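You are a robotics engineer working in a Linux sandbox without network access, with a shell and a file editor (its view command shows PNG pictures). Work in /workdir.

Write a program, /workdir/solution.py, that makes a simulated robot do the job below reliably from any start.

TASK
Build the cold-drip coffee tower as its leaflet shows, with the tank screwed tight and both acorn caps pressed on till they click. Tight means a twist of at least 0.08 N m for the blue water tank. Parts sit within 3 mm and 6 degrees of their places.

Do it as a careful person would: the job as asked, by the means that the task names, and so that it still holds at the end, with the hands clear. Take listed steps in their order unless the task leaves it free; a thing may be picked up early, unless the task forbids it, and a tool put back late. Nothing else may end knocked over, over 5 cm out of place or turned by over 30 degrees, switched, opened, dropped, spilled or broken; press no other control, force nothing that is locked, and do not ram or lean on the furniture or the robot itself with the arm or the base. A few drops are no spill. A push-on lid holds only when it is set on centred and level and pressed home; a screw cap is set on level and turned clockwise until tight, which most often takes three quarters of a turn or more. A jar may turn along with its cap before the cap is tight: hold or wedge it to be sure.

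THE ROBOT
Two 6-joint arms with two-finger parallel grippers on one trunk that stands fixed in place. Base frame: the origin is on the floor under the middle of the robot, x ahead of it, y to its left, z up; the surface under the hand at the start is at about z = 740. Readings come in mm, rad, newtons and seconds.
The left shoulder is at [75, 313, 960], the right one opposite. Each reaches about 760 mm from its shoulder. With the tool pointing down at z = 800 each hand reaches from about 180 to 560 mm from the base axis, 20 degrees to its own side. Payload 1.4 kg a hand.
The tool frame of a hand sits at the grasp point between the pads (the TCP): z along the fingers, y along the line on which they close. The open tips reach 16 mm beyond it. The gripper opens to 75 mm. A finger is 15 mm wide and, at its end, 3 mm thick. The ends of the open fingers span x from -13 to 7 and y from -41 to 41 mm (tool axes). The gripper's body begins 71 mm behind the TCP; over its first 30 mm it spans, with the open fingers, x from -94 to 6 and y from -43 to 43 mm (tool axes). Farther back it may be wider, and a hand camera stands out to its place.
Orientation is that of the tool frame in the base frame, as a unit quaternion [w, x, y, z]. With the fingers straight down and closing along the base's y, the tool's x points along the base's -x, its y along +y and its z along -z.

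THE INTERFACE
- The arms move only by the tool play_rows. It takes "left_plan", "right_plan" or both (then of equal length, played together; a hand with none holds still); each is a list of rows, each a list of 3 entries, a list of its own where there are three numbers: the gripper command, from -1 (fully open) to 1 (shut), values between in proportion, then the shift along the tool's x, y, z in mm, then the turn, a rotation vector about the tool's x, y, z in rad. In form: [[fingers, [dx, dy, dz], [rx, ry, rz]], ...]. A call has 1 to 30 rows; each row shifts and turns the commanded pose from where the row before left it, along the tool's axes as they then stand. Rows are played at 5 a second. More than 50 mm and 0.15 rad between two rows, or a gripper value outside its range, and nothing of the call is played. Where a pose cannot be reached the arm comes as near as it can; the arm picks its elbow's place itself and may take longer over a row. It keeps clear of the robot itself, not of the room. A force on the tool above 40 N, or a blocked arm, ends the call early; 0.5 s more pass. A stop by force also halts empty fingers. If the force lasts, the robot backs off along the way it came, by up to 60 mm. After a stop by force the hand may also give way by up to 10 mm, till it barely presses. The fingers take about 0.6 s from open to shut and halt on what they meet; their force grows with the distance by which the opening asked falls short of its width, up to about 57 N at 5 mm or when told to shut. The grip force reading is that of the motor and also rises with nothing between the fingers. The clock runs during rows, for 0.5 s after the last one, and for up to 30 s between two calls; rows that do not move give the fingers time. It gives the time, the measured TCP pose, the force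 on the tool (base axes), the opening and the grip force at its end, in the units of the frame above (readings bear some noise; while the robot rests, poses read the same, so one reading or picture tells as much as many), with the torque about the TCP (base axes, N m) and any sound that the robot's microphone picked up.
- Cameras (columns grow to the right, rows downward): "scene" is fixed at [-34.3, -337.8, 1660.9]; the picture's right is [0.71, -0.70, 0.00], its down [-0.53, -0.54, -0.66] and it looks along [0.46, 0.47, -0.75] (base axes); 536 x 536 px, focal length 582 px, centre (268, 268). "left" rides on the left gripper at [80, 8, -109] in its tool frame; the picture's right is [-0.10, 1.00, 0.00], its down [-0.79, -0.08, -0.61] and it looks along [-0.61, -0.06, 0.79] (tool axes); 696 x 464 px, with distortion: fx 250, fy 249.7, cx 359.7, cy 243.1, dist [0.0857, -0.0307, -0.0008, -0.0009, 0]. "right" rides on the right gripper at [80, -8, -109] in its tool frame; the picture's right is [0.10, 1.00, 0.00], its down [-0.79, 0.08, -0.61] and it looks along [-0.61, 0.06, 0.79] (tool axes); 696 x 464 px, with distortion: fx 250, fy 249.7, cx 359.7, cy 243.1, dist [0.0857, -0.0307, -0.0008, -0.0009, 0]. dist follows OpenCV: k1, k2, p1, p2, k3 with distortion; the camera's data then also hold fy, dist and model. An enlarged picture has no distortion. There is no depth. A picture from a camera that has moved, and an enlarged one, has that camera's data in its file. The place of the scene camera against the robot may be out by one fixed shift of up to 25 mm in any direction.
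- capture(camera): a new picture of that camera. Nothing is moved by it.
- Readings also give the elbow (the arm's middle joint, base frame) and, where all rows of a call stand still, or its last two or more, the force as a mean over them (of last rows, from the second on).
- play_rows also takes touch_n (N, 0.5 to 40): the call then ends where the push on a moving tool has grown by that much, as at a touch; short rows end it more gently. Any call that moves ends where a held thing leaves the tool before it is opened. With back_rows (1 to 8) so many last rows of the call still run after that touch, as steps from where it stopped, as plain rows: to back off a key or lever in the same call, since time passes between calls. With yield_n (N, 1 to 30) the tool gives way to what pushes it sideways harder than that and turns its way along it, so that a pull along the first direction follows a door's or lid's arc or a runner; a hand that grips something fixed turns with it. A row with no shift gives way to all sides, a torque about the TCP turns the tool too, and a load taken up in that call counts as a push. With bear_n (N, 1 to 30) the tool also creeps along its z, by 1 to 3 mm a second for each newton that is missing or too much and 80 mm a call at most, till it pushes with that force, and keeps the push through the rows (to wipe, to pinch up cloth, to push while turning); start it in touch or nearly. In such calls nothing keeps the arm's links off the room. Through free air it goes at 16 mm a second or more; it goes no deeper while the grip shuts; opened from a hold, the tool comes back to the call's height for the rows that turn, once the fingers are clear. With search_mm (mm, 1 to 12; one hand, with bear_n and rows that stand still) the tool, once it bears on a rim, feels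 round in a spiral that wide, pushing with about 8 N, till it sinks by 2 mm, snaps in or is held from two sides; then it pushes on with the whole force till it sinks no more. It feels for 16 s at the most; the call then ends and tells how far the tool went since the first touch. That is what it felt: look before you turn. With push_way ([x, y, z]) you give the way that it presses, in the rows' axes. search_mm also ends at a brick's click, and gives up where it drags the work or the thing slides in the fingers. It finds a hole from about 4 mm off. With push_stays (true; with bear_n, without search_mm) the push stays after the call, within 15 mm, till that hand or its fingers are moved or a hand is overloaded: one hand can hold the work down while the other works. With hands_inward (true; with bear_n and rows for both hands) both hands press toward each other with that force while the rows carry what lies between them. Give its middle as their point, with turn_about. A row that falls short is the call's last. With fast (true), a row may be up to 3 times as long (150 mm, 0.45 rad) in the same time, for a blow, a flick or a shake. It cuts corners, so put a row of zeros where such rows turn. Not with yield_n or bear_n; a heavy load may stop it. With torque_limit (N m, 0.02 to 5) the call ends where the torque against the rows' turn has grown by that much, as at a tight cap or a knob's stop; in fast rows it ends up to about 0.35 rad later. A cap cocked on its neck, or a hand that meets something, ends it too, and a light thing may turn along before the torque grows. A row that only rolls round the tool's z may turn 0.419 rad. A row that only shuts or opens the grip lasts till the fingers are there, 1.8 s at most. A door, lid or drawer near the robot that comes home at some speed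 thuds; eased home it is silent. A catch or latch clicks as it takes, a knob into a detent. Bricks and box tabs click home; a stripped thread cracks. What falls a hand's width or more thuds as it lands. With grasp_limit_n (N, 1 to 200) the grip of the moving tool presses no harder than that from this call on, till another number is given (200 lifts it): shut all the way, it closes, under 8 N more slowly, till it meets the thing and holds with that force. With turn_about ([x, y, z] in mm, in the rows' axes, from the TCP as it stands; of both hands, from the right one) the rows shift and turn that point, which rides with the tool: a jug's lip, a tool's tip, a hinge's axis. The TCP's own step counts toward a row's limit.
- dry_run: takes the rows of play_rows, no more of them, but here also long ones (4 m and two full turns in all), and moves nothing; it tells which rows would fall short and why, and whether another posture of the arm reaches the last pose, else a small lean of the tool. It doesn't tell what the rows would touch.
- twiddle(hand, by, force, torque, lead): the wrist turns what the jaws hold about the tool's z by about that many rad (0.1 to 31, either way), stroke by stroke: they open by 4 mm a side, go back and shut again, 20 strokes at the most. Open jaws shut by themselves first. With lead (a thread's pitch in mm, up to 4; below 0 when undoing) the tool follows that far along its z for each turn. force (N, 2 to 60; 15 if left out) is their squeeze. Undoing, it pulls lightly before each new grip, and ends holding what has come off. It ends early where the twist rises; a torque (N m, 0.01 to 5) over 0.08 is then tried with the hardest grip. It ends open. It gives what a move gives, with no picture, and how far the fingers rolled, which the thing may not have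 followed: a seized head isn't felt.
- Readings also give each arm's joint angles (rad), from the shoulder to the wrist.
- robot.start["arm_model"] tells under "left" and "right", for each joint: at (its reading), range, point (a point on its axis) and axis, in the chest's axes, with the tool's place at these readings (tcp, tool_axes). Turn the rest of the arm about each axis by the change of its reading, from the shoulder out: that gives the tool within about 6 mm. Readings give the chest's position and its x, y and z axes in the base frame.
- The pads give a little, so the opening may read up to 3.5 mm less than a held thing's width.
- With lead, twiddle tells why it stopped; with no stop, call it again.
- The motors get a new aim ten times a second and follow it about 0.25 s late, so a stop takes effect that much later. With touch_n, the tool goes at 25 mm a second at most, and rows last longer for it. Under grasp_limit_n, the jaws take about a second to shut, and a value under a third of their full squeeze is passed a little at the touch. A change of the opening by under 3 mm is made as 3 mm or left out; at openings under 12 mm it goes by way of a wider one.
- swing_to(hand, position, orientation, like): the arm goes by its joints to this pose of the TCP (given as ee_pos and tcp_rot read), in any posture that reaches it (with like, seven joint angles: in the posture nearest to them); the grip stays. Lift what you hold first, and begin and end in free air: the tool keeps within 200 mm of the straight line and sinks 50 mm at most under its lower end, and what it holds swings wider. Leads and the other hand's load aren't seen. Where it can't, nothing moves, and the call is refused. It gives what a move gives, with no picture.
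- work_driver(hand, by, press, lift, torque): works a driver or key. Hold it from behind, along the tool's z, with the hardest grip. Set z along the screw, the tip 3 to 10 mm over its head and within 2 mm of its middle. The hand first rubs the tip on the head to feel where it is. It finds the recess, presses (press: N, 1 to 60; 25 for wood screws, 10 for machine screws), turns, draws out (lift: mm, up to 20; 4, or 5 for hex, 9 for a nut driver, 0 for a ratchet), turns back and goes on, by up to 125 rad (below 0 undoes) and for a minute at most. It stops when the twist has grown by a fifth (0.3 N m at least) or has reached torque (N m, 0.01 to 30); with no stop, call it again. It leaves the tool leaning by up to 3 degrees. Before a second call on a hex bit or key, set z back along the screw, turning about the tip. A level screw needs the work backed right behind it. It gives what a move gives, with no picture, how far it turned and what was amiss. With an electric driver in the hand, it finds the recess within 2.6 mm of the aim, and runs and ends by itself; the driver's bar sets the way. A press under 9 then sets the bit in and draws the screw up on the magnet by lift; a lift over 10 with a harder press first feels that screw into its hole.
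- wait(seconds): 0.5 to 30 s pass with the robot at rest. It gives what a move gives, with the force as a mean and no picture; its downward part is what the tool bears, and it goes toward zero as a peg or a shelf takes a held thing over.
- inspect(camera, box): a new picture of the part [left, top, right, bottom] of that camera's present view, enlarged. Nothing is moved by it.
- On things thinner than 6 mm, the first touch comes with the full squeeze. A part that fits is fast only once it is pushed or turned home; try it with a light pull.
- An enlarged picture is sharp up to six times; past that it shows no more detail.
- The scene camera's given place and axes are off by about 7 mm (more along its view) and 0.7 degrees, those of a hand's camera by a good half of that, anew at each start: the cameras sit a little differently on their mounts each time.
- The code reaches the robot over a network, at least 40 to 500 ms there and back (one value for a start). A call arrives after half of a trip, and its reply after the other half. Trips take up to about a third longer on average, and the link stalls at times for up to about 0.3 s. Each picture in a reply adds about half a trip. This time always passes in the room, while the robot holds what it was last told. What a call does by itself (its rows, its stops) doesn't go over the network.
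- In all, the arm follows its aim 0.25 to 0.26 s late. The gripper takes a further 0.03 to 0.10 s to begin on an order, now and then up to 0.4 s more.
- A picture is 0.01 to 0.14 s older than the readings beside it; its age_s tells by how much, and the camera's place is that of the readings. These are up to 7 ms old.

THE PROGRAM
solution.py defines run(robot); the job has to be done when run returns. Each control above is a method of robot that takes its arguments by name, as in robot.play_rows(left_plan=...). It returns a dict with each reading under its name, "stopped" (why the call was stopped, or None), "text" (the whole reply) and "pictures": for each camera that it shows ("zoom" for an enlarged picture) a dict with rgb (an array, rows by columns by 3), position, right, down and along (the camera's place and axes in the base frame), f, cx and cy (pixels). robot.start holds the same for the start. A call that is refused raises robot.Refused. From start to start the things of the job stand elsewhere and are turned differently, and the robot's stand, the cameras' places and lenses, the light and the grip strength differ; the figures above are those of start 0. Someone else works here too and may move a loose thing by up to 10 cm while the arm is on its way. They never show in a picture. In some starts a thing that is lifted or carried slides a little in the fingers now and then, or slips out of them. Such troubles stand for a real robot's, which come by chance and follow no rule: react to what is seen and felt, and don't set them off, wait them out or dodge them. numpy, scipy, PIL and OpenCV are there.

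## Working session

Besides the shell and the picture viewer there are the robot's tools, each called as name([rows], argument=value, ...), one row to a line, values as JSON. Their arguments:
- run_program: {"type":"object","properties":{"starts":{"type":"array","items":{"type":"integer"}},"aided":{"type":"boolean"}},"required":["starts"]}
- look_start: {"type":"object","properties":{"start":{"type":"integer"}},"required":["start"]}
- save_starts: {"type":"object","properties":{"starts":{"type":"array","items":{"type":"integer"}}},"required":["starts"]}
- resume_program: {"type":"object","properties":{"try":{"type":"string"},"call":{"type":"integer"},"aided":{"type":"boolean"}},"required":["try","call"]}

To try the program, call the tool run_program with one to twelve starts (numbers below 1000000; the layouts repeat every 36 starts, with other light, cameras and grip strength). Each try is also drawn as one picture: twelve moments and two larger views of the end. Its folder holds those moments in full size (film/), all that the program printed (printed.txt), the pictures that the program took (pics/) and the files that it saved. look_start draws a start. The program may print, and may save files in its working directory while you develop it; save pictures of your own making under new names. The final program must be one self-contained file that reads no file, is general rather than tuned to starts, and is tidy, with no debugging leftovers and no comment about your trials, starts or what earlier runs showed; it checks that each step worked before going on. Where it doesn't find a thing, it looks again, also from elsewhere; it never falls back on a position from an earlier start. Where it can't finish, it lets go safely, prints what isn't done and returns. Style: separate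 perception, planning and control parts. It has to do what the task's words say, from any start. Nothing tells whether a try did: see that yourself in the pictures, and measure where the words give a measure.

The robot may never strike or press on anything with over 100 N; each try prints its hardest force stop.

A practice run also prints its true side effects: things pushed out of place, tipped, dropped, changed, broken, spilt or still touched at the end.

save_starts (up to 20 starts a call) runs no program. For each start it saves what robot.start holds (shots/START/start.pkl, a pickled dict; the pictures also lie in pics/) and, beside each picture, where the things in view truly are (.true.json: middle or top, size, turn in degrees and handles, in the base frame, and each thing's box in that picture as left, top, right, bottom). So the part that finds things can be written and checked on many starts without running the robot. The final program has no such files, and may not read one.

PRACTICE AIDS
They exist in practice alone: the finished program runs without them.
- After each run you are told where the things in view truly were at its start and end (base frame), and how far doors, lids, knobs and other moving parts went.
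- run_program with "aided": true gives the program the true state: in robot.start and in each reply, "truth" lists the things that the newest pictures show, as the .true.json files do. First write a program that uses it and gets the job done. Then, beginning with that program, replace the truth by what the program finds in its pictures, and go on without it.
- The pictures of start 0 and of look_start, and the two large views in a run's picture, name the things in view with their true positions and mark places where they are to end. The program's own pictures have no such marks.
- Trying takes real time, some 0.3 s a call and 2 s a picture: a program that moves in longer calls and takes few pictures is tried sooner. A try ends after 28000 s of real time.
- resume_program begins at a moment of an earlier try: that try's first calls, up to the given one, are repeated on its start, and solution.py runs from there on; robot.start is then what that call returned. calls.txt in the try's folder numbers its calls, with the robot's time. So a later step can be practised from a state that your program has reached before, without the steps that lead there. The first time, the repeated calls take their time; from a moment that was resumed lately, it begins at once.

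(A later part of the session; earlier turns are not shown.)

```bash
cd /workdir && ls && wc -l src/* && cat src/70_job.py
```

```text
build.py
dev
mont.py
pics
runs
shots
solution.py
src
start0
tmp
   163 src/10_geometry.py
   211 src/20_shapes.py
   109 src/30_kit.py
   137 src/40_perception.py
   178 src/41_fit.py
   145 src/42_calibration.py
    56 src/43_finder.py
   180 src/44_scene.py
   212 src/50_planning.py
   155 src/60_control.py
   385 src/70_job.py
  1931 total


# ======================================================================================
# The job
# ======================================================================================

# Tool poses (x, y, z, then tilt, heading and roll in degrees) from which the cameras cover the table.
SURVEY = {
    "left": [(300, 330, 980, 10, 60, 10), (380, 270, 940, 0, 20, 0), (330, 190, 1030, 25, 15, -25),
             (370, 70, 950, 5, -35, 0), (480, 140, 960, 15, 25, 20), (430, 200, 1060, 35, -50, -30),
             (480, 330, 950, 15, -40, -20), (470, 460, 960, 20, 50, -10), (330, 380, 1040, 15, -15, 15),
             (360, 500, 950, 5, 5, 0)],
    "right": [(340, -260, 950, 5, 15, 0), (480, -230, 960, 20, 10, -15), (400, -200, 1060, 35, 65, 30),
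              (500, -150, 960, 25, 60, 20), (360, -10, 1000, 15, 50, 15), (450, 20, 970, 25, 10, 0),
              (470, -60, 960, 20, -10, -20), (380, -110, 940, 0, -15, 0), (300, -120, 970, 10, -25, -15),
              (330, -260, 1040, 20, 5, 15)],
}
SQUEEZE = [12]
WHOLE_VIEW, NEAR_VIEW = [0, 0, 696, 464], [165, 0, 555, 260]


def survey_poses(hand):
    return [tool_pose(row[:3], *np.multiply(row[3:], DEG)) for row in SURVEY[hand]]


class Builder:
    def __init__(self, robot):
        self.hands = {name: Hand(name, robot.start) for name in HANDS}
        self.arms = {name: Arm(robot, hand, list(self.hands.values())) for name, hand in self.hands.items()}
        self.scene = Scene(self.hands)
        self.eyes = Eyes(robot, self.scene)

    def other(self, arm):
        return self.arms[OTHER[arm.hand.name]]

    def rest_joints(self, arm):
        return arm.hand.joints_for(tool_pose((290, 420 * SIDE[arm.hand.name], 1020), 15 * DEG, 0))[0]

    def travel(self, arm, joints):
        """Takes an arm to a posture through free air."""
        arm.regain_step()
        route = Planner(self.scene, arm.hand).path(joints)
        if route is None:
            raise Setback(f"no free way for the {arm.hand.name} arm")
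        arm.follow(route, Arm.BRISK)
        arm.hand.deviation = np.zeros(6)

    def go(self, arm, joints):
        """Takes an arm to a posture once the other one is out of its way."""
        self.rest(self.other(arm))
        self.travel(arm, joints)

    def rest(self, arm):
        if travel(arm.hand.joints - self.rest_joints(arm)) > 40:
            self.travel(arm, self.rest_joints(arm))

    def survey(self):
        """Calibrates both arms and finds the kit."""
        wide, near = [], []
        self.arms["right"].follow([self.rest_joints(self.arms["right"])], Arm.BRISK)
        for name, arm in self.arms.items():
            for tool in survey_poses(name):
                arm.follow([solve_joints(name, tool)[0]], Arm.BRISK)
                posture = copy.copy(arm.hand)
                wide.append(self.eyes.view(posture, WHOLE_VIEW))
                near.append(self.eyes.view(posture, NEAR_VIEW))
            locate_camera(arm.hand, wide[-len(SURVEY[name]):])
        share, spots = Calibration(list(self.hands.values()), wide).solve()
        self.scene.add_leaflet(spots)
        self.scene.take_stock(near)
        self.seek()
        self.scene.add_holders()
        self.scene.begin_tower()

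    def sweep(self, shift):
        """Views of the table from those poses of the survey, shifted, that the arms can take."""
        views = []
        for name, arm in self.arms.items():
            for tool in survey_poses(name) if not self.scene.held_by(arm.hand) else []:
                joints, room = arm.hand.joints_for(shifted(tool, shift))
                if room > Planner.LEAST_ROOM and Planner(self.scene, arm.hand, [self.other(arm).hand]).is_roomy(joints):
                    arm.jaws = -1.0
                    self.go(arm, joints)
                    views.append(self.eyes.view(copy.copy(arm.hand), NEAR_VIEW))
                    self.scene.place_camera(views[-1])
        return views

    def seek(self):
        """Looks from new places till nothing of the kit is missing."""
        for shift in ((-15, 25, -10), (20, -30, -25)):
            if self.scene.missing():
                self.scene.take_stock(self.sweep(shift))
        if self.scene.missing():
            raise Setback(f"not found: {', '.join(self.scene.missing())}")

    def hold(self, arm, thing, doubt):
        """Notes that a thing rides with a hand, and by how much (mm) it may have slid between the jaws."""
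        spread = (doubt, 0.4, doubt, 0.4 * doubt, 2 * doubt, 0.6 * doubt)
        thing.settle(thing.pose, spread, arm.hand, arm.hand.pose @ pose(PINCH))

    def check_standing(self, arm, thing, doubt=2.0):
        self.scene.stand(thing, thing.pose, doubt)
        fit = self.eyes.look([arm.hand], apply(thing.pose, thing.shape.skin), [[thing]])
        if fit.support(thing) < 0.5:
            raise Lost(thing)

    def pick(self, arm, thing, tool):
        part = PARTS[thing.name]
        grip = inverse(thing.pose) @ tool
        arm.jaws = 1 - 2 * open_width(thing) / FULL_OPENING
        self.go(arm, arm.hand.joints_for(backed_off(tool))[0])
        self.check_standing(arm, thing)
        arm.steer(thing.pose @ grip, PINCH, 1.2, 1.0)
        arm.shut(part.squeeze)
        self.check_grip(arm, thing)
        local = inverse(arm.hand.pose) @ thing.pose
        thing.settle(arm.hand.pose @ shifted(local, (0, -apply(local, apply(grip, PINCH))[1], 0)), np.zeros(6))
        self.hold(arm, thing, 2.0)
        arm.slide(shifted(arm.hand.pose, LIFT * UP))
        self.check_held(arm, thing)

    def check_grip(self, arm, thing):
        if not arm.grips(PARTS[thing.name].width):
            raise Lost(thing)

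    def check_held(self, arm, thing):
        self.check_grip(arm, thing)
        self.hold(arm, thing, 2.0)
        fit = self.eyes.look([arm.hand], apply(thing.pose, thing.shape.skin), [[thing]])
        if fit.support(thing) < 0.35:
            raise Setback(f"the {thing.name} isn't seen in the hand")

    def look_at_tower(self, arm, thing, step, doubt=1.0):
        """Measures the tower and the part for a step with both cameras; gives the part's way to its seat."""
        self.scene.straighten()
        if thing.parent is arm.hand:
            self.check_grip(arm, thing)
            self.hold(arm, thing, doubt)
        points = np.vstack([apply(frame, thing.shape.skin) for frame in (thing.pose, self.scene.seat(*step)[0])])
        tower = [part for part in self.scene.tower.values() if part is not thing and part.name not in BURIED]
        fit = self.eyes.look([arm.hand, self.other(arm).hand], points, [tower, [thing]])
        if fit.support(*tower) < 0.3:
            raise Setback("the tower isn't seen")
        if fit.support(thing) < 0.35:
            raise Setback(f"the {thing.name} isn't seen at the tower")
        return self.scene.seat(*step)[0][:3, 3] - thing.position

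    def watch(self, arm, thing, seat, host):
        """Brings the other hand's camera to where it sees a thing and its seat from the side."""
        helper, part = self.other(arm), PARTS[thing.name]
        mouth = apply(seat, circle(min(thing.shape.radius, 25), part.depth + 3, 8)[:, :3])
        screens = arm.hand.solids() + [(body.shape, body.pose) for body in self.scene.things if body not in (thing, host)]
        planner = Planner(self.scene, helper.hand)
        seated = shifted(arm.hand.pose, seat[:3, 3] - thing.position)
        swings = np.arange(-60, 61, 30) * DEG if thing.name == "tank" else [0]
        for tool in [backed_off(seated), *(turned(seated, swing * UP, seat[:3, 3]) for swing in swings)]:
            planner.avoid(arm.hand.at(arm.hand.joints_for(tool)[0]))
        joints = planner.watch_post(mouth, screens, (arm.hand.pose @ arm.hand.mount)[:3, 3])
        if joints is None:
            raise Setback("no place to watch from")
        helper.jaws = -1.0
        self.travel(helper, joints)

    def tool_for(self, arm, thing, step, height):
        """The tool's pose that has a held thing upright at a height over its seat."""
        seat, period = self.scene.seat(*step)[0], PARTS[thing.name].period
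        yaw = yaw_of(upright(thing.pose))
        if period:
            yaw += wrapped(yaw_of(seat) - yaw, period)
        return pose(seat[:3, 3] + height * UP, yaw * UP) @ inverse(thing.pose) @ arm.hand.pose

    def station(self, step):
        part = PARTS[step[0]]
        return Station(self.scene.seat(*step)[0], part.depth + HOVER, part.period, True)

    def carry(self, arm, thing, station):
        """Brings a held thing over a station."""
        grip = inverse(thing.pose) @ arm.hand.pose
        tool = Planner(self.scene, arm.hand, [thing, self.other(arm).hand]).best_turn(thing, grip, station)[1]
        if tool is None:
            raise Setback(f"the {thing.name} can't be put down as it is held")
        rise = station.frame[2, 3] + station.rise - (tool @ inverse(grip))[2, 3]
        self.go(arm, arm.hand.joints_for(shifted(tool, rise * UP))[0])

    def set_down(self, arm, thing, station):
        """Stands a held thing on the table."""
        self.carry(arm, thing, station)
        self.check_held(arm, thing)
        frame = pose(station.frame[:3, 3], upright(thing.pose)[:3, :3])
        tool = frame @ inverse(thing.pose) @ arm.hand.pose
        arm.steer(shifted(tool, 5 * UP), PINCH, 3, 2)
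        arm.slide(shifted(tool, -4 * UP), Arm.CREEP)
        arm.open(open_width(thing))
        self.scene.stand(thing, frame)
        arm.slide(backed_off(arm.hand.pose))

    def lower(self, arm, thing, step, height):
        """Lowers a held thing to a height over its seat; gives the way that it is then seen to have left."""
        mouth = self.scene.seat(*step)[0][2, 3] + PARTS[thing.name].entry
        arm.lower(self.tool_for(arm, thing, step, height), apply(inverse(arm.hand.pose), thing.position), mouth)
        return self.look_at_tower(arm, thing, step)

    def insert(self, arm, thing, step):
        """Lowers a held thing into its seat, checking on it just over the mouth, just inside it and at the end."""
        part = PARTS[thing.name]
        self.look_at_tower(arm, thing, step, 2.0)
        arm.slide(self.tool_for(arm, thing, step, part.depth + 13))
        for _ in range(6):
            end = drop_height(thing.name, inverse(thing.pose) @ arm.hand.pose) + part.proud + 0.7
            way = self.lower(arm, thing, step, part.entry + 7)
            if -way[2] > part.entry + 4 and norm(way[:2]) > 1:
                self.lower(arm, thing, step, part.entry + 3)
            way = self.lower(arm, thing, step, max(part.entry - 5, end))
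            if end + 1 < -way[2] < part.entry - 2:
                way = self.lower(arm, thing, step, end)
            if -way[2] < end + 1.6 and norm(way[:2]) < 8:
                return
            arm.slide(shifted(arm.hand.pose, max(part.entry + 9 + way[2], 0) * UP))
            self.look_at_tower(arm, thing, step, 2.0)
        raise Setback(f"the {thing.name} doesn't go in")

    def press(self, arm, point, hardest):
        """Pushes down at a point on the tool, ever harder, till something snaps; tells whether it did."""
        tool, push, arm.heard = arm.hand.pose, 0, ""
        while push < hardest and not arm.heard:
            arm.bear(3, point, tool)
            push += 3
        arm.ease()
        return "snap" in arm.heard or "click" in arm.heard

    def press_dome(self, arm, cap, step):
        """Presses a cap that sits on its pin home, with the fingertips astride its dome; tells whether it clicked."""
        astride = PINCH + (0, 0, 7.5)
        tool = shifted(arm.hand.pose, cap.position + DOME_CENTRE * UP - apply(arm.hand.pose, astride))
        arm.open(12.5)
        arm.slide(shifted(tool, 30 * UP))
        arm.slide(shifted(tool, 14 * UP))
        arm.lower(shifted(tool, -1.5 * UP), astride, apply(tool, astride)[2])
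        clicked = self.press(arm, astride, 33)
        arm.slide(backed_off(arm.hand.pose))
        arm.open(open_width(cap))
        self.look_at_tower(arm, cap, step)
        return clicked

    def screw_tight(self, arm, tank, step):
        """Turns the tank clockwise, stroke by stroke, till it holds against the twist."""
        planner = Planner(self.scene, arm.hand, [tank])
        first, last = planner.swing(tank, 1), planner.swing(tank, -1)
        middle = shifted(self.tool_for(arm, tank, step, 0), -self.scene.seat(*step)[0][:3, 3])
        foot, angle = inverse(middle)[:3, 3], 0.0
        base = self.scene.tower["base", 0]
        yaw = yaw_of(base.pose)
        for stroke in range(26):
            tool, twists = pose(tank.position, angle * UP) @ middle, []
            arm.bear(3, foot, tool)
            count = int((angle - last) / (15 * DEG)) + 1
            for _ in range(count):
                tool = arm.turn((last - angle) / count, foot, tool)
                twists.append(arm.twist())
                if twists[-1] > 0.6 or sum(twist > 0.16 for twist in twists) > 1:
                    break
            arm.ease()
            arm.open(FULL_OPENING)
            self.look_at_tower(arm, tank, step)
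            print("   twists", np.multiply(twists, 100).astype(int), "base turned %.1f" % ((yaw_of(base.pose) - yaw) / DEG), SQUEEZE, arm.heard)
            if max(twists) > 0.16 or tank.position[2] - self.scene.seat(*step)[0][2, 3] < 0.3:
                SQUEEZE[0] += 6
            if abs(yaw_of(base.pose) - yaw) > 15 * DEG or "crack" in arm.heard or SQUEEZE[0] > 40:
                return
            arm.trace([pose(tank.position, swing * UP) @ middle for swing in np.linspace(last, first, 20)], Arm.BRISK)
            angle = first
            arm.steer(pose(tank.position, angle * UP) @ middle, PINCH, 1.2, 2.0)
            arm.shut(SQUEEZE[0])

    def let_go(self, arm, thing, step):
        """Leaves a thing in its seat, and checks that it sits there."""
        if arm.jaws > 0.99:
            arm.shut(3)
            arm.open(open_width(thing))
        arm.slide(backed_off(arm.hand.pose))
        way = self.look_at_tower(arm, thing, step)
        if -way[2] > PARTS[thing.name].proud + 2:
            raise Lost(thing)

    def draw(self, arm, shelf, pull):
        """Draws a shelf along its tray by its middle hole."""
        tool = Planner(self.scene, arm.hand, [shelf]).hook(shelf, pull)
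        if tool is None:
            raise Setback(f"the {shelf.name} is out of reach")
        grip = inverse(shelf.pose) @ tool
        arm.jaws = -1.0
        self.go(arm, arm.hand.joints_for(shifted(tool, 35 * UP))[0])
        self.check_standing(arm, shelf)
        arm.shut(10)
        arm.steer(shifted(shelf.pose @ grip, 14 * UP), PINCH, 1.5, 3)
        arm.steer(shelf.pose @ grip, PINCH, 3, 1.5, tries=4)
        arm.slide(shifted(shelf.pose @ grip, pull))
        self.scene.stand(shelf, shifted(shelf.pose, pull))
        arm.slide(shifted(arm.hand.pose, 45 * UP))
        arm.open(FULL_OPENING)
        self.check_standing(arm, shelf, 6)

    def relay(self, thing, step):
        """Brings a thing to where the left hand can take it."""
        name, end = step
        if name == "square-hole shelf" and thing.position[2] > TABLE_Z + 6:
            near_end = min(apply(self.scene.tray, [(0, 63, 12), (0, -63, 12)]), key=lambda end: end[0])
            if norm(near_end - thing.position) > 30:
                return self.draw(self.arms["left"], thing, (near_end - thing.position) * LEVEL)
        if name.endswith("post"):
            if end < 0:
                raise Setback(f"the {name} is out of reach")
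            self.build((name, -end))
            post = self.scene.tower.pop((name, -end))
            return self.scene.stand(post, post.pose)
        for arm in reversed(self.arms.values()):
            planner = Planner(self.scene, arm.hand, [thing, self.other(arm).hand])
            for station in planner.free_spots(thing)[:40] if planner.best_grip(thing) is not None else []:
                tool = planner.best_grip(thing, station)
                if tool is not None:
                    self.pick(arm, thing, tool)
                    return self.set_down(arm, thing, station)
        raise Setback(f"the {name} is out of reach")

    def fetch(self, step):
        """Takes the part for a step into a hand that can put it in, unless one has it already."""
        for arm in self.arms.values():
            for thing in self.scene.held_by(arm.hand):
                return arm, thing
        for _ in range(3):
            things = sorted(self.scene.loose(step[0]), key=lambda thing: norm(thing.position - SHOULDER["left"]))
            for arm, thing in itertools.product(self.arms.values(), things):
                tool = Planner(self.scene, arm.hand, [thing, self.other(arm).hand]).best_grip(thing, self.station(step))
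                if tool is not None:
                    self.pick(arm, thing, tool)
                    return arm, thing
            self.relay(things[0], step)
        raise Setback(f"the {step[0]} is out of reach")

    def build(self, step):
        arm, thing = self.fetch(step)
        self.carry(arm, thing, self.station(step))
        self.watch(arm, thing, *self.scene.seat(*step))
        self.insert(arm, thing, step)
        self.scene.tower[step] = thing
        self.scene.straighten()
        clicked = False
        if thing.name == "acorn cap" and step[1] > 0:
            clicked = self.press(arm, apply(inverse(arm.hand.pose), thing.position), 21)
        if thing.name == "tank":
            self.screw_tight(arm, thing, step)
        self.let_go(arm, thing, step)
        if thing.name == "acorn cap" and not clicked:
            self.press_dome(arm, thing, step)

    def get_clear(self, arm):
        """Draws a hand back into free air: upward with what it still holds, else open and backward."""
        arm.call("wait", seconds=1)
        for thing in self.scene.held_by(arm.hand):
            if not arm.grips(PARTS[thing.name].width):
                self.scene.forget(thing)
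        away = shifted(arm.hand.pose, LIFT * UP)
        if not self.scene.held_by(arm.hand):
            arm.open(min(arm.hand.opening + 2 * JAW_GAP * (arm.jaws > 0.99), FULL_OPENING))
            away = backed_off(arm.hand.pose)
        if not Planner(self.scene, arm.hand).is_roomy(arm.hand.joints):
            tools = [blend(arm.hand.pose, away, share) for share in (1, 0.7, 0.4)]
            arm.slide(next((tool for tool in tools if arm.hand.joints_for(tool)[1] > 0.02), arm.hand.pose))

    def recover(self, setback):
        """Gets the hands clear after a setback, and gives up what is no longer where it was taken to be."""
        for arm in self.arms.values():
            self.get_clear(arm)
        if isinstance(setback, Lost) and not isinstance(setback.thing.parent, Hand):
            self.scene.forget(setback.thing)

    def accomplish(self, step):
        for _ in range(4):
            try:
                self.seek()
                return self.build(step)
            except Setback as setback:
                print(f"{setback}; trying again")
                self.recover(setback)
        raise Setback(f"the {step[0]} can't be put in")
```

```bash
cd /workdir && cat src/60_control.py && cat src/30_kit.py
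```

```text
# ======================================================================================
# Control: the joints are springs with friction, so the command has to lead the wanted pose
# ======================================================================================

class Arm:
    """Moves one hand by rows, and keeps track of the joint angles that it is commanded to."""
    STIFFNESS = np.array([80.0, 80.0, 80.0, 10.0, 10.0, 10.0]) * 1000
    FRICTION_LAG = np.array([4.0, 12.0, 7.0, 7.0, 4.0, 4.0]) / 1000
    BRISK, GENTLE, CREEP = 36.0, 12.0, 4.0  # mm a row
    GAIN = 0.45  # the share of a miss that one call corrects
    STRIDE = 2.5  # a step down
    STALL, STALL_IN_AIR = 11.0, 25.0  # how far the command may go down while the tool stands still
    TURN_WEIGHT = 2.5  # what a turn of the tool counts against a turn of a joint
    MM_PER_RAD = 300.0
    MOST_ROWS = 30

    def __init__(self, robot, hand, hands):
        self.robot, self.hand, self.hands = robot, hand, hands
        self.command, self.jaws, self.in_step = hand.joints, -1.0, True
        self.trim, self.heard = np.zeros(6), ""

    def call(self, control, **arguments):
        reply = getattr(self.robot, control)(**arguments)
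        for hand in self.hands:
            hand.read(reply)
        self.heard += str(reply.get("heard", ""))
        return reply

    def steps(self, route):
        """The tool's steps, in its own axes, between sets of joint angles."""
        tools = [forward(self.hand.name, joints) for joints in route]
        return [inverse(first) @ last for first, last in zip(tools, tools[1:])]

    def play(self, commands, **options):
        """Plays a row for each set of joint angles; a call that ends early leaves the command where the arm is."""
        name, commands = self.hand.name, np.clip(commands, JOINT_LOW + 0.005, JOINT_HIGH - 0.005)
        for start in range(0, len(commands), self.MOST_ROWS):
            some = commands[start:start + self.MOST_ROWS]
            rows = [[self.jaws, step[:3, 3].tolist(), rotvec(step).tolist()] for step in self.steps([self.command, *some])]
            reply = self.call("play_rows", **{f"{name}_plan": rows}, **options)
            self.command = some[-1]
            if reply["stopped"] or "out of reach" in reply["text"]:
                self.command, self.in_step = self.hand.joints, False
                raise Setback(f"the {name} arm stopped: {reply['stopped'] or 'out of reach'}")

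    def follow(self, route, pace):
        """Goes through sets of joint angles, easing in and out."""
        route = np.vstack([np.linspace(first, last, 8) for first, last in zip([self.command, *route], route)])
        lengths = [max(norm(step[:3, 3]), self.MM_PER_RAD * norm(rotvec(step))) for step in self.steps(route)]
        marks = np.r_[0, np.cumsum(np.add(lengths, 1e-6))]
        count = int(marks[-1] / pace) + 3
        strides = np.minimum(np.minimum(np.arange(count), np.arange(count)[::-1]) + 1, 3)
        reached = np.cumsum(strides) / strides.sum() * marks[-1]
        self.play(np.array([np.interp(reached, marks, angles) for angles in route.T]).T)

    def regain_step(self):
        """Makes the command known again after a call has ended early; the hand has to be in free air."""
        if not self.in_step:
            tool = forward(self.hand.name, self.hand.joints)
            self.command, self.in_step = self.hand.joints, True
            self.call("swing_to", hand=self.hand.name, position=tool[:3, 3].tolist(),
                      orientation=np.roll(Rotation.from_matrix(tool[:3, :3]).as_quat(), 1).tolist(),
                      like=np.insert(self.hand.joints, 2, 0).tolist())

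    def trace(self, tools, pace):
        """Goes through poses, leading each joint by its friction and by what it has lately fallen short."""
        route = np.array([self.hand.joints_for(tool)[0] for tool in tools])
        self.follow(route + self.trim + self.FRICTION_LAG * np.tanh(np.gradient(route, axis=0) * len(route) / 0.005), pace)
        self.trim = self.trim + 0.15 * np.clip(route[-1] - self.hand.joints, -0.012, 0.012)

    def slide(self, tool, pace=GENTLE):
        """Goes in a straight line to a pose."""
        self.trace([blend(self.hand.pose, tool, share) for share in np.linspace(0, 1, 6)], pace)

    def jacobian(self, point):
        """How a point that rides with the tool moves with the joints."""
        twists = self.hand.joint_twists()
        return twists[:3] + np.cross(twists[3:].T, apply(self.hand.pose, point)).T

    def correction(self, shift, point, tool):
        """A small change of the joints that shifts a point on the tool, while the tool turns toward a pose."""
        rows = np.vstack([self.jacobian(point), self.TURN_WEIGHT * self.hand.joint_twists()[3:]])
        wanted = np.r_[shift, self.TURN_WEIGHT * self.GAIN * rotvec(tool @ inverse(self.hand.pose))]
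        return np.linalg.solve(rows.T @ rows + np.eye(6), rows.T @ wanted)

    def nudge(self, shift, point, tool):
        self.play([self.command + self.correction(shift, point, tool)])

    def bear(self, push, point, tool):
        """Pushes down harder by some newtons at a point on the tool, and keeps it over where a pose has it."""
        lead = -push * self.jacobian(point)[2] / self.STIFFNESS
        self.follow([self.command + lead + self.correction(self.GAIN * self.miss(tool, point) * LEVEL, point, tool)], self.GENTLE)

    def turn(self, angle, point, tool):
        """Turns the tool on from a pose about the upright through a point on it, and gives the new pose."""
        goal = turned(tool, angle * UP, apply(tool, point))
        step = self.hand.joints_for(goal)[0] - self.hand.joints_for(tool)[0]
        self.follow([self.command + step + self.correction(self.GAIN * self.miss(tool, point) * LEVEL, point, tool)], self.BRISK)
        return goal

    def miss(self, tool, point):
        """The way from a point on the tool to where a pose has it."""
        return apply(tool, point) - apply(self.hand.pose, point)

    def steer(self, tool, point, across, high, tries=14):
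        """Brings a point on the tool to where a pose has it, within tolerances across and in height."""
        self.slide(tool)
        for _ in range(tries):
            miss = self.miss(tool, point)
            if norm(miss[:2]) < across and abs(miss[2]) < high:
                return True
            self.nudge(miss * (0.6, 0.6, 0.9), point, tool)
        return False

    def lower(self, tool, point, mouth):
        """Lowers a point on the tool to where a pose has it, most closely on line at the height of a mouth.

        Where something holds it up, it stops and takes the push off again. Tells whether it got there.
        """
        lowest, behind = np.inf, 0.0
        for _ in range(50):
            miss, height = self.miss(tool, point), apply(self.hand.pose, point)[2] - mouth
            if miss[2] > -0.5:
                return True
            if height < lowest - 1.2:
                lowest, behind = height, 0.0
            if behind > (self.STALL if height < 2 else self.STALL_IN_AIR):
                break
            stride = self.STRIDE * (norm(miss[:2]) < 0.9 + 0.3 * abs(height))
            self.nudge(self.GAIN * miss * LEVEL - stride * UP, point, tool)
            behind += stride
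        self.nudge(behind * UP, point, tool)
        return False

    def ease(self):
        """Takes all push and twist off the tool."""
        self.follow([self.hand.joints], self.GENTLE)

    def twist(self):
        """The clockwise twist (N m) about the upright that the last joint puts out, its own friction included."""
        lead = self.command[5] - self.hand.joints[5]
        return -self.STIFFNESS[5] / 1000 * lead / self.hand.joint_twists()[5, 5]

    def grips(self, width):
        return -4.5 < self.hand.opening - width < 2.5 and self.hand.squeeze > 4

    def open(self, width):
        self.jaws = 1 - 2 * width / FULL_OPENING
        self.play([self.command], grasp_limit_n=200)

    def shut(self, squeeze):
        self.jaws = 1.0
        self.play([self.command] * 2, grasp_limit_n=squeeze)


# ======================================================================================
# The kit and the hands
# ======================================================================================

POST_X = 64.0
PLAY = 0.6
DOME_CENTRE = 11.3
DOME = [(8.45 * np.cos(angle), DOME_CENTRE + 8.45 * np.sin(angle)) for angle in np.arange(0, 90, 15) * DEG]
SHAPES = {
    "base": Plate(179, 99.5, 26, 7.7, [(-POST_X, 6.4, 16, False), (POST_X, 6.4, 16, False), (0, 28.3, 16, False)]),
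    "round-hole shelf": Plate(159.5, 57.5, 10, 4.5,
                              [(-POST_X, 5.6, 10, False), (POST_X, 5.6, 10, False), (0, 24.5, 10, False)]),
    "square-hole shelf": Plate(159.5, 47.5, 10, 4.5,
                               [(-POST_X, 5.6, 10, False), (POST_X, 5.6, 10, False), (0, 9.5, 10, True)]),
    "rack": Plate(230, 52, 22, 4.4),
    "block": Plate(160, 55, 40, 4),
    "cork pad": Lathe([(0, 0), (25.9, 0), (27.4, 1.5), (27.4, 7.8), (26.2, 9), (0, 9)], [3]),
    "carafe": Lathe([(0, 0), (24.8, 0), (27.25, 2.6), (27.25, 42), (21, 54), (21, 60), (18.2, 60), (18.2, 54),
                     (24.45, 41.3), (24.45, 4), (0, 4)], [5, 6], clear=True),
    "funnel": Lathe([(4.9, 0), (16, 0), (17.4, 1.4), (17.4, 8), (23, 8), (23, 20), (4.9, 8)], [5, 6]),
    "two-pin post": Lathe([(0, 0), (3.8, 0), (5, 1.2), (5, 14), (9, 14), (9, 98), (5, 98), (5, 120.8), (3.8, 122),
                           (0, 122)], [5, 7]),
    "collar": Lathe([(21.45, 0), (22.7, 0), (23.9, 1.2), (23.9, 7), (28, 7), (28, 15), (22.55, 15), (21.45, 11.5)],
                    [5, 6]),
    "cup": Lathe([(0, 0), (18.8, 0), (20.8, 2), (20.8, 24), (26, 24), (26, 60), (23.1, 60), (23.1, 27), (18, 27),
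                  (18, 4), (0, 4)], [5, 6], clear=True),
    "filter": Lathe([(0, 0), (16.3, 0), (17.3, 1), (17.3, 3), (2.5, 3), (2.5, 36), (6, 36), (6, 49), (5, 50), (0, 50)],
                    [3, 7]),
    "dish": Lathe([(5.9, 0), (21.3, 0), (22.5, 1.3), (22.5, 6), (26, 6), (26, 15), (23.35, 15), (22.2, 8.8), (5.9, 7)],
                  [5, 6, 8]),
    "socket post": Lathe([(0, 0), (9, 0), (9, 86), (5, 86), (5, 103.8), (3.8, 105), (0, 105)], [2, 4]),
    "acorn cap": Lathe([(0, 0), (8.45, 0), *DOME, (0, 19.75)], [2]),
    "valve": Keyed([(0, 0), (1.5, 0), (3.5, 9), (3.5, 31), (14, 31), (14, 46), (9.5, 46), (9.5, 33), (0, 33)],
                   [5, 6], 8.9, 11, 31),
    "tank": Lathe([(0, 0), (9, 0), (9, 10), (28.05, 10), (28.05, 60.7), (25.2, 60.7), (25.2, 14), (0, 14)], [4, 5],
                  clear=True),
    "lid": Lathe([(0, 0), (23.1, 0), (24.6, 1.5), (24.6, 6), (28, 6), (28, 10), (27, 11), (7, 11), (7, 22.5),
                  (5.5, 24), (0, 24)], [5, 8]),
}

RACKED = [("two-pin post", 90, 8), ("two-pin post", 30, 8), ("socket post", -30, 6), ("socket post", -90, 6)]
TRAY = [cuboid((-58, 58), (-80, 80), (0, 4)), cuboid((-47, -37), (-80, 80), (0, 12)), cuboid((37, 47), (-80, 80), (0, 12))]
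CORK_STAND = Lathe([(0, 0), (25, 0), (25, 12), (0, 12)])


class Part(NamedTuple):
    host: str  # the part of the tower that takes it
    seat: float  # the height of its foot over its host's foot
    width: float  # what it measures between the jaws
    tips: tuple  # heights over its foot at which the fingertips may end, the best first
    squeeze: float
    period: float = 0.0  # the turn that brings it onto itself; 0 if it is round
    rim: float = -np.inf  # the height over its seated foot at which the fingertips would meet the tower
    lead: float = 0.0  # how far it goes into its host before the fit gets close
    proud: float = 0.0  # how far it may stand above its seat till it is pressed or screwed home

    @property
    def depth(self):
        """How far above its seat it is clear of its host."""
        return SHAPES[self.host].height - self.seat

    @property
    def entry(self):
        """How far above its seat it has to be centred."""
        return self.depth - self.lead


PARTS = {
    "cork pad": Part("base", 10, 54.8, (4.5,), 20, rim=16),
    "carafe": Part("base", 19, 54.5, (24,), 20),
    "funnel": Part("carafe", 52, 46, (10,), 20),
    "two-pin post": Part("base", 12, 18, (68, 76), 30),
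    "round-hole shelf": Part("two-pin post", 98, 57.5, (-2, -5, 2), 35, np.pi),
    "collar": Part("round-hole shelf", 3, 56, (9,), 25, rim=7),
    "cup": Part("collar", -9, 52, (40,), 20),
    "filter": Part("cup", 4, 12, (39,), 20, lead=33),
    "dish": Part("cup", 54, 52, (7.5,), 20),
    "socket post": Part("two-pin post", 108, 18, (56, 64), 30),
    "square-hole shelf": Part("socket post", 86, 47.5, (-2, -5, 2), 35, np.pi),
    "acorn cap": Part("socket post", 96, 16.9, (4,), 55, rim=0, proud=1.5),
    "valve": Part("square-hole shelf", -21, 28, (34,), 30, np.pi / 2, rim=31, lead=9),
    "tank": Part("valve", 36, 56.1, (38,), 20, proud=6),
    "lid": Part("tank", 54.7, 14, (13.5,), 25),
}
POSTS = ("two-pin post", "socket post")
PAIRED = (*POSTS, "acorn cap")
BURIED = ("cork pad", "filter")
# The leaflet's steps: each part, and the end of the tower that it goes to (0 for the middle).
STEPS = [(name, end) for name in PARTS for end in ((1, -1) if name in PAIRED else (0,))]

# A finger in tool axes, with y counted outward from its pad.
FINGER_END = [(7, 0, 16), (7, 3, 16), (-5, 0, 16), (-5, 3, 16), (-19, 0, 0), (-19, 5, 0),
              (7, 0, -11), (7, 7, -11), (-27, 0, -11), (-27, 7, -11)]
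FINGER_ROOT = [(7, 0, -11), (7, 7, -11), (-27, 0, -11), (-27, 7, -11), (7, 23.5, -50), (-90, 23.5, -53), (-90, 4, -53),
               (7, 4.5, -66), (7, 23.5, -66), (-93, 4.5, -66), (-93, 23.5, -66)]
FINGERS = {side: [Convex(np.multiply(FINGER_END, [1, side, 1]), 5), Convex(np.multiply(FINGER_ROOT, [1, side, 1]), 11)]
           for side in (-1, 1)}
PALM = [cuboid((-94, 7), (-45, 45), (-92, -62)), cuboid((-76, -12), (-32, 32), (-200, -92), 20),
        cuboid((-12, 80), (-12, 12), (-135, -117))]
LINKS = [cuboid((-45, 310), (-45, 45), (-45, 45), 45), cuboid((-35, 285), (-35, 35), (-35, 70), 30),
         cuboid((-35, 105), (-36, 36), (-40, 40), 25)]
PINCH = np.array([2.0, 0.0, 14.0])
CAMERA_CASE = cuboid((-21, 21), (-17, 17), (-28, -0.5))
# The edges that the left camera sees on its own open gripper; the right one is its mirror image.
GRIPPER_EDGES = [[(7, 40.7, 13.3), (7, 44.7, -9.6)], [(7, -40.6, 13.3), (7, -44.6, -9.6)],
                 [(7, 46.8, -15.3), (7, 60.1, -47.3)], [(7, -46.7, -15.3), (7, -60.1, -47.3)],
                 [(7, 8, -62.4), (7, 25, -62.4)], [(7, 34, -67.3), (7, 57, -67.3)], [(7, -44, -61), (7, -59, -61)]]
```

```bash
cd /workdir; cat dev/harness.py; cat dev/t1.py; cat dev/x_head.py
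```

```text
# appended to the program in development
import sys, os, pickle, time, traceback
sys.path.insert(0, '/workdir/dev')
import lib0
cv2.setNumThreads(1)
np.set_printoptions(precision=1, suppress=True, linewidth=220)
DEV = dict(n=0, calls=0, t=0.0)
class Rec(lib0.Rec):
    def _put(s, name, kw, r):
        DEV['calls'] += name != 'start'; DEV['t'] = r.get('time_s', DEV['t'])
        if r.get('truth'): DEV['truth'] = r['truth']
        extra = [l for l in r.get('text', '').split('\n') if l and not l.startswith(('left', 'right', 'chest', 'time', 'head'))]
        if name not in ('inspect', 'start', 'capture') and (extra or r.get('stopped')): print('   TEXT', DEV['calls'], r.get('stopped'), extra)
        super()._put(name, kw, r)
def overlay(view, outlines):
    im = np.ascontiguousarray(view.image[..., ::-1])
    for o in outlines:
        if o.view is view:
            for a, k in zip(o.project()[0], o.matches()):
                if np.all(np.abs(a) < 5000): cv2.circle(im, (int(a[0]*16), int(a[1]*16)), 14, (0,255,0) if k else (0,0,255), -1, cv2.LINE_AA, 4)
    return im[::-1, ::-1]
def six(T): return np.r_[T[:3, 3], rotvec(T) / DEG]
def dump(obj, name):
    import types
    mod = sys.modules.setdefault('sol', types.ModuleType('sol'))
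    for k, v in list(globals().items()):
        if isinstance(v, type) and v.__module__ in (__name__, 'sol'): v.__module__ = 'sol'; setattr(mod, k, v)
    class P(pickle.Pickler):
        def persistent_id(s, o):
            if isinstance(o, (Lathe, Plate)): return next((k for k, v in SHAPES.items() if v is o), None)
    with open(name, 'wb') as f: P(f).dump(obj)
def undump(name):
    class U(pickle.Unpickler):
        def persistent_load(s, k): return SHAPES[k]
        def find_class(s, m, n): return globals()[n] if m == 'sol' else super().find_class(m, n)
    return U(open(name, 'rb')).load()
def wrap(cls, name):
    def deco(f):
        old = getattr(cls, name); setattr(cls, name, lambda *a, **k: f(old, *a, **k))
    return deco
@wrap(Eyes, 'close_up')
def _(old, self, *a, **k):
    v = old(self, *a, **k); DEV.setdefault('views', []).append((v, DEV['calls'])); return v
@wrap(Eyes, 'look')
def _(old, self, hands, points, groups, *a, **k):
    DEV['n'] += 1; DEV['views'] = []; t = time.process_time(); thing = groups[-1][-1]; before = thing.pose
    dump((self.scene, hands, points, groups), 'L/%03d.pkl' % DEV['n'])
    fit = old(self, hands, points, groups, *a, **k)
    line = '  look %d c%d t%.0f cpu%.1f %s sup %.2f moved %s' % (DEV['n'], DEV['calls'], DEV['t'], time.process_time() - t, thing.name[:7], fit.support(thing), np.r_[thing.position - before[:3, 3], rotvec(thing.pose @ inverse(before)) / DEG])
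    if len(groups) > 1:
        line += ' tower ' + ' '.join('%d' % (100 * fit.support(b)) for b in groups[0])
        if DEV.get('step'): line += ' off seat %s tilt %.1f' % (thing.position - self.scene.seat(*DEV['step'])[0][:3, 3], tilt_of(thing.pose) / DEG)
    line += ' hand ' + ' '.join('%.1f' % norm(h.deviation) for h in hands)
    print(line)
    cv2.imwrite('L/%03d.jpg' % DEV['n'], np.hstack([cv2.resize(overlay(v, fit.outlines), (696, 464)) for v, _ in DEV['views']]))
    pickle.dump([(c, v.nominal_focal, v.centre) for v, c in DEV['views']], open('L/%03d.views' % DEV['n'], 'wb'))
    return fit
@wrap(Arm, 'steer')
def _(old, self, tool, point, *a, **k):
    c = DEV['calls']; r = old(self, tool, point, *a, **k)
    print('   steer', DEV['calls'] - c, r, apply(self.hand.pose, point) - apply(tool, point), 'rot', rotvec(self.hand.pose @ inverse(tool)) / DEG); return r
@wrap(Arm, 'lower')
def _(old, self, tool, point, *a, **k):
    c = DEV['calls']; DEV['trail'] = []; r = old(self, tool, point, *a, **k)
    print('   lower', DEV['calls'] - c, r, ' '.join('%.1f,%.1f,%.1f' % tuple(-m) for m in DEV['trail'] + [self.miss(tool, point)]), 'rot', rotvec(self.hand.pose @ inverse(tool)) / DEG); return r
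@wrap(Arm, 'correction')
def _(old, self, shift, point, tool):
    DEV.setdefault('trail', []).append(self.miss(tool, point)); return old(self, shift, point, tool)
@wrap(Builder, 'press')
def _(old, self, arm, *a, **k):
    DEV['trail'] = []; r = old(self, arm, *a, **k)
    print('   press', r, 3 * len(DEV['trail']), 'N', arm.heard, ' '.join('%.1f,%.1f,%.1f' % tuple(-m) for m in DEV['trail'][1:])); return r
@wrap(Arm, 'call')
def _(old, self, *a, **k):
    self.robot.tag = dict(h=self.hand.name, before=self.command, where=[f.name for f in traceback.extract_stack()[-14:] if f.name not in ('_', '<lambda>')]); return old(self, *a, **k)
@wrap(Arm, 'shut')
def _(old, self, *a, **k):
    p = self.hand.pose; r = old(self, *a, **k); T = self.hand.pose
    print('   shut', self.hand.name, self.hand.opening, 'tilt %.0f head %.0f' % (np.arccos(-T[2,2]) / DEG, np.arctan2(T[1,2], T[0,2]) / DEG), 'hand moved', six(inverse(p) @ T)); return r
def begin(robot, state=None):
    sys.stdout = open('out.txt', 'w', buffering=1); os.makedirs('L', exist_ok=True)
    robot = Rec(robot); B = Builder(robot)
    if state:
        scene, arms = undump(state); B.hands = scene.hands; B.scene = B.eyes.scene = scene
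        for n, arm in B.arms.items():
            arm.hand, arm.hands = B.hands[n], list(B.hands.values()); arm.command, arm.jaws, arm.in_step = arms[n]
    return B
def checkpoint(B, name):
    dump((B.scene, {n: (a.command, a.jaws, a.in_step) for n, a in B.arms.items()}), 'L/state_%s.pkl' % name); print('CHECKPOINT', name, 'call', DEV['calls'], 't', DEV['t'], 'cpu %.0f' % time.process_time(), 'rss', __import__('resource').getrusage(0).ru_maxrss // 1024, time.strftime('%H:%M'))
def fail():
    e = sys.exc_info()[1]; print('FAIL', repr(e), [(f.name, f.lineno) for f in traceback.extract_tb(e.__traceback__) if f.name not in ('_', '<lambda>')])
def begin_at(robot, run, look, call, hand='left', jaws=1.0):
    robot.start['pictures'] = {h: robot.capture(camera=h)['pictures'][h] for h in HANDS}
    B = begin(robot); L = lib0.load('/workdir/runs/' + run)
    scene = undump('/workdir/runs/%s/L/%03d.pkl' % (run, look))[0]; B.hands = scene.hands; B.scene = B.eyes.scene = scene
    for n, arm in B.arms.items():
        arm.hand, arm.hands = B.hands[n], list(B.hands.values()); arm.hand.read(robot.start)
        arm.command = next((e['tag']['before'] for e in L[call + 1:] if e['name'] != 'inspect' and e['tag']['h'] == n), arm.hand.joints)
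    B.arms[hand].jaws = jaws
    return B
def truth(name): return next((t for t in DEV['truth'] if name in t['name']), None)
def run(robot):
    B = begin(robot)
    try:
        B.survey(); checkpoint(B, 'survey')
        for k, step in enumerate(STEPS):
            DEV['step'] = step; print('STEP', step); B.accomplish(step); checkpoint(B, k)
    except Exception: fail(); checkpoint(B, 'end')
import numpy as np
def show(r,label,*names):
    print(label,'t%.1f'%r['time_s'],*r['left_ee_pos'],'w',r['left_width'],'g',r['left_grip_force'],r.get('heard',''),r['stopped'] or '',' '.join('%s:%d,%d,%d/%d/%d'%(t['name'][:5],*t['centre'],t['yaw'],t['tilt']) for t in r['truth'] if any(n in t['name'] for n in names)))
def grip(robot,w,n=1,**k): return robot.play_rows(left_plan=[[1-2*w/75,[0,0,0],[0,0,0]]]*n,**k)
from scipy.spatial.transform import Rotation
def variant():
    k=int(open('/workdir/tmp/counter').read());open('/workdir/tmp/counter','w').write(str(k+1));return k
def move(robot,r,d,n=4,g=1.0,**k):
    R=Rotation.from_quat(np.roll(r['left_tcp_rot'],-1)).as_matrix();return robot.play_rows(left_plan=[[g,(R.T@np.array(d,float)/n).tolist(),[0,0,0]]]*n,**k)
def jolt(a,b):
    A,B=a['truth'],b['truth']
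    return max(abs((p['yaw']-q['yaw']+180)%360-180) for p,q in zip(A,B)), max(np.linalg.norm(np.subtract(p['centre'],q['centre'])) for p,q in zip(A,B))
def shelf(r): return next(t for t in r['truth'] if 'square' in t['name'])
class Boom(Exception): pass
class Bed:
    def __init__(s,robot): s.robot=robot; s.r=robot.start; s.out=[]; s.c0=np.array([*s.r['truth'][0]['centre'][:2],948])
    def do(s,label,b):
        a=s.r; j=jolt(a,b); s.r=b
        if j[0]>5 or j[1]>6: s.out.append('%s:%d/%d'%(label,*j))
        if j[1]>14 or b.get('heard') or b['stopped']:
            print(*s.out); show(a,'before','square','valve'); show(b,label,'square','valve'); print(a['left_wrist_force'],a['left_moment']); raise Boom
        return b
    def note(s):
        v=next(t for t in s.r['truth'] if 'valve' in t['name']); s.out.append('|%d,%d,%d'%tuple(np.array(v['centre'])-s.c0))
    def grip(s,w,n=1,**k): return s.do('g%d'%w,grip(s.robot,w,n,**k))
    def move(s,d,g=1.0,n=1,**k): return s.do('move',move(s.robot,s.r,d,n,g,**k))
def run(robot):
    b=Bed(robot)
    try: trial(b,variant()); print(*b.out)
    except Boom: pass
def disp(b):
    v=next(t for t in b.r['truth'] if 'valve' in t['name']); return np.array(v['centre'])-b.c0
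```

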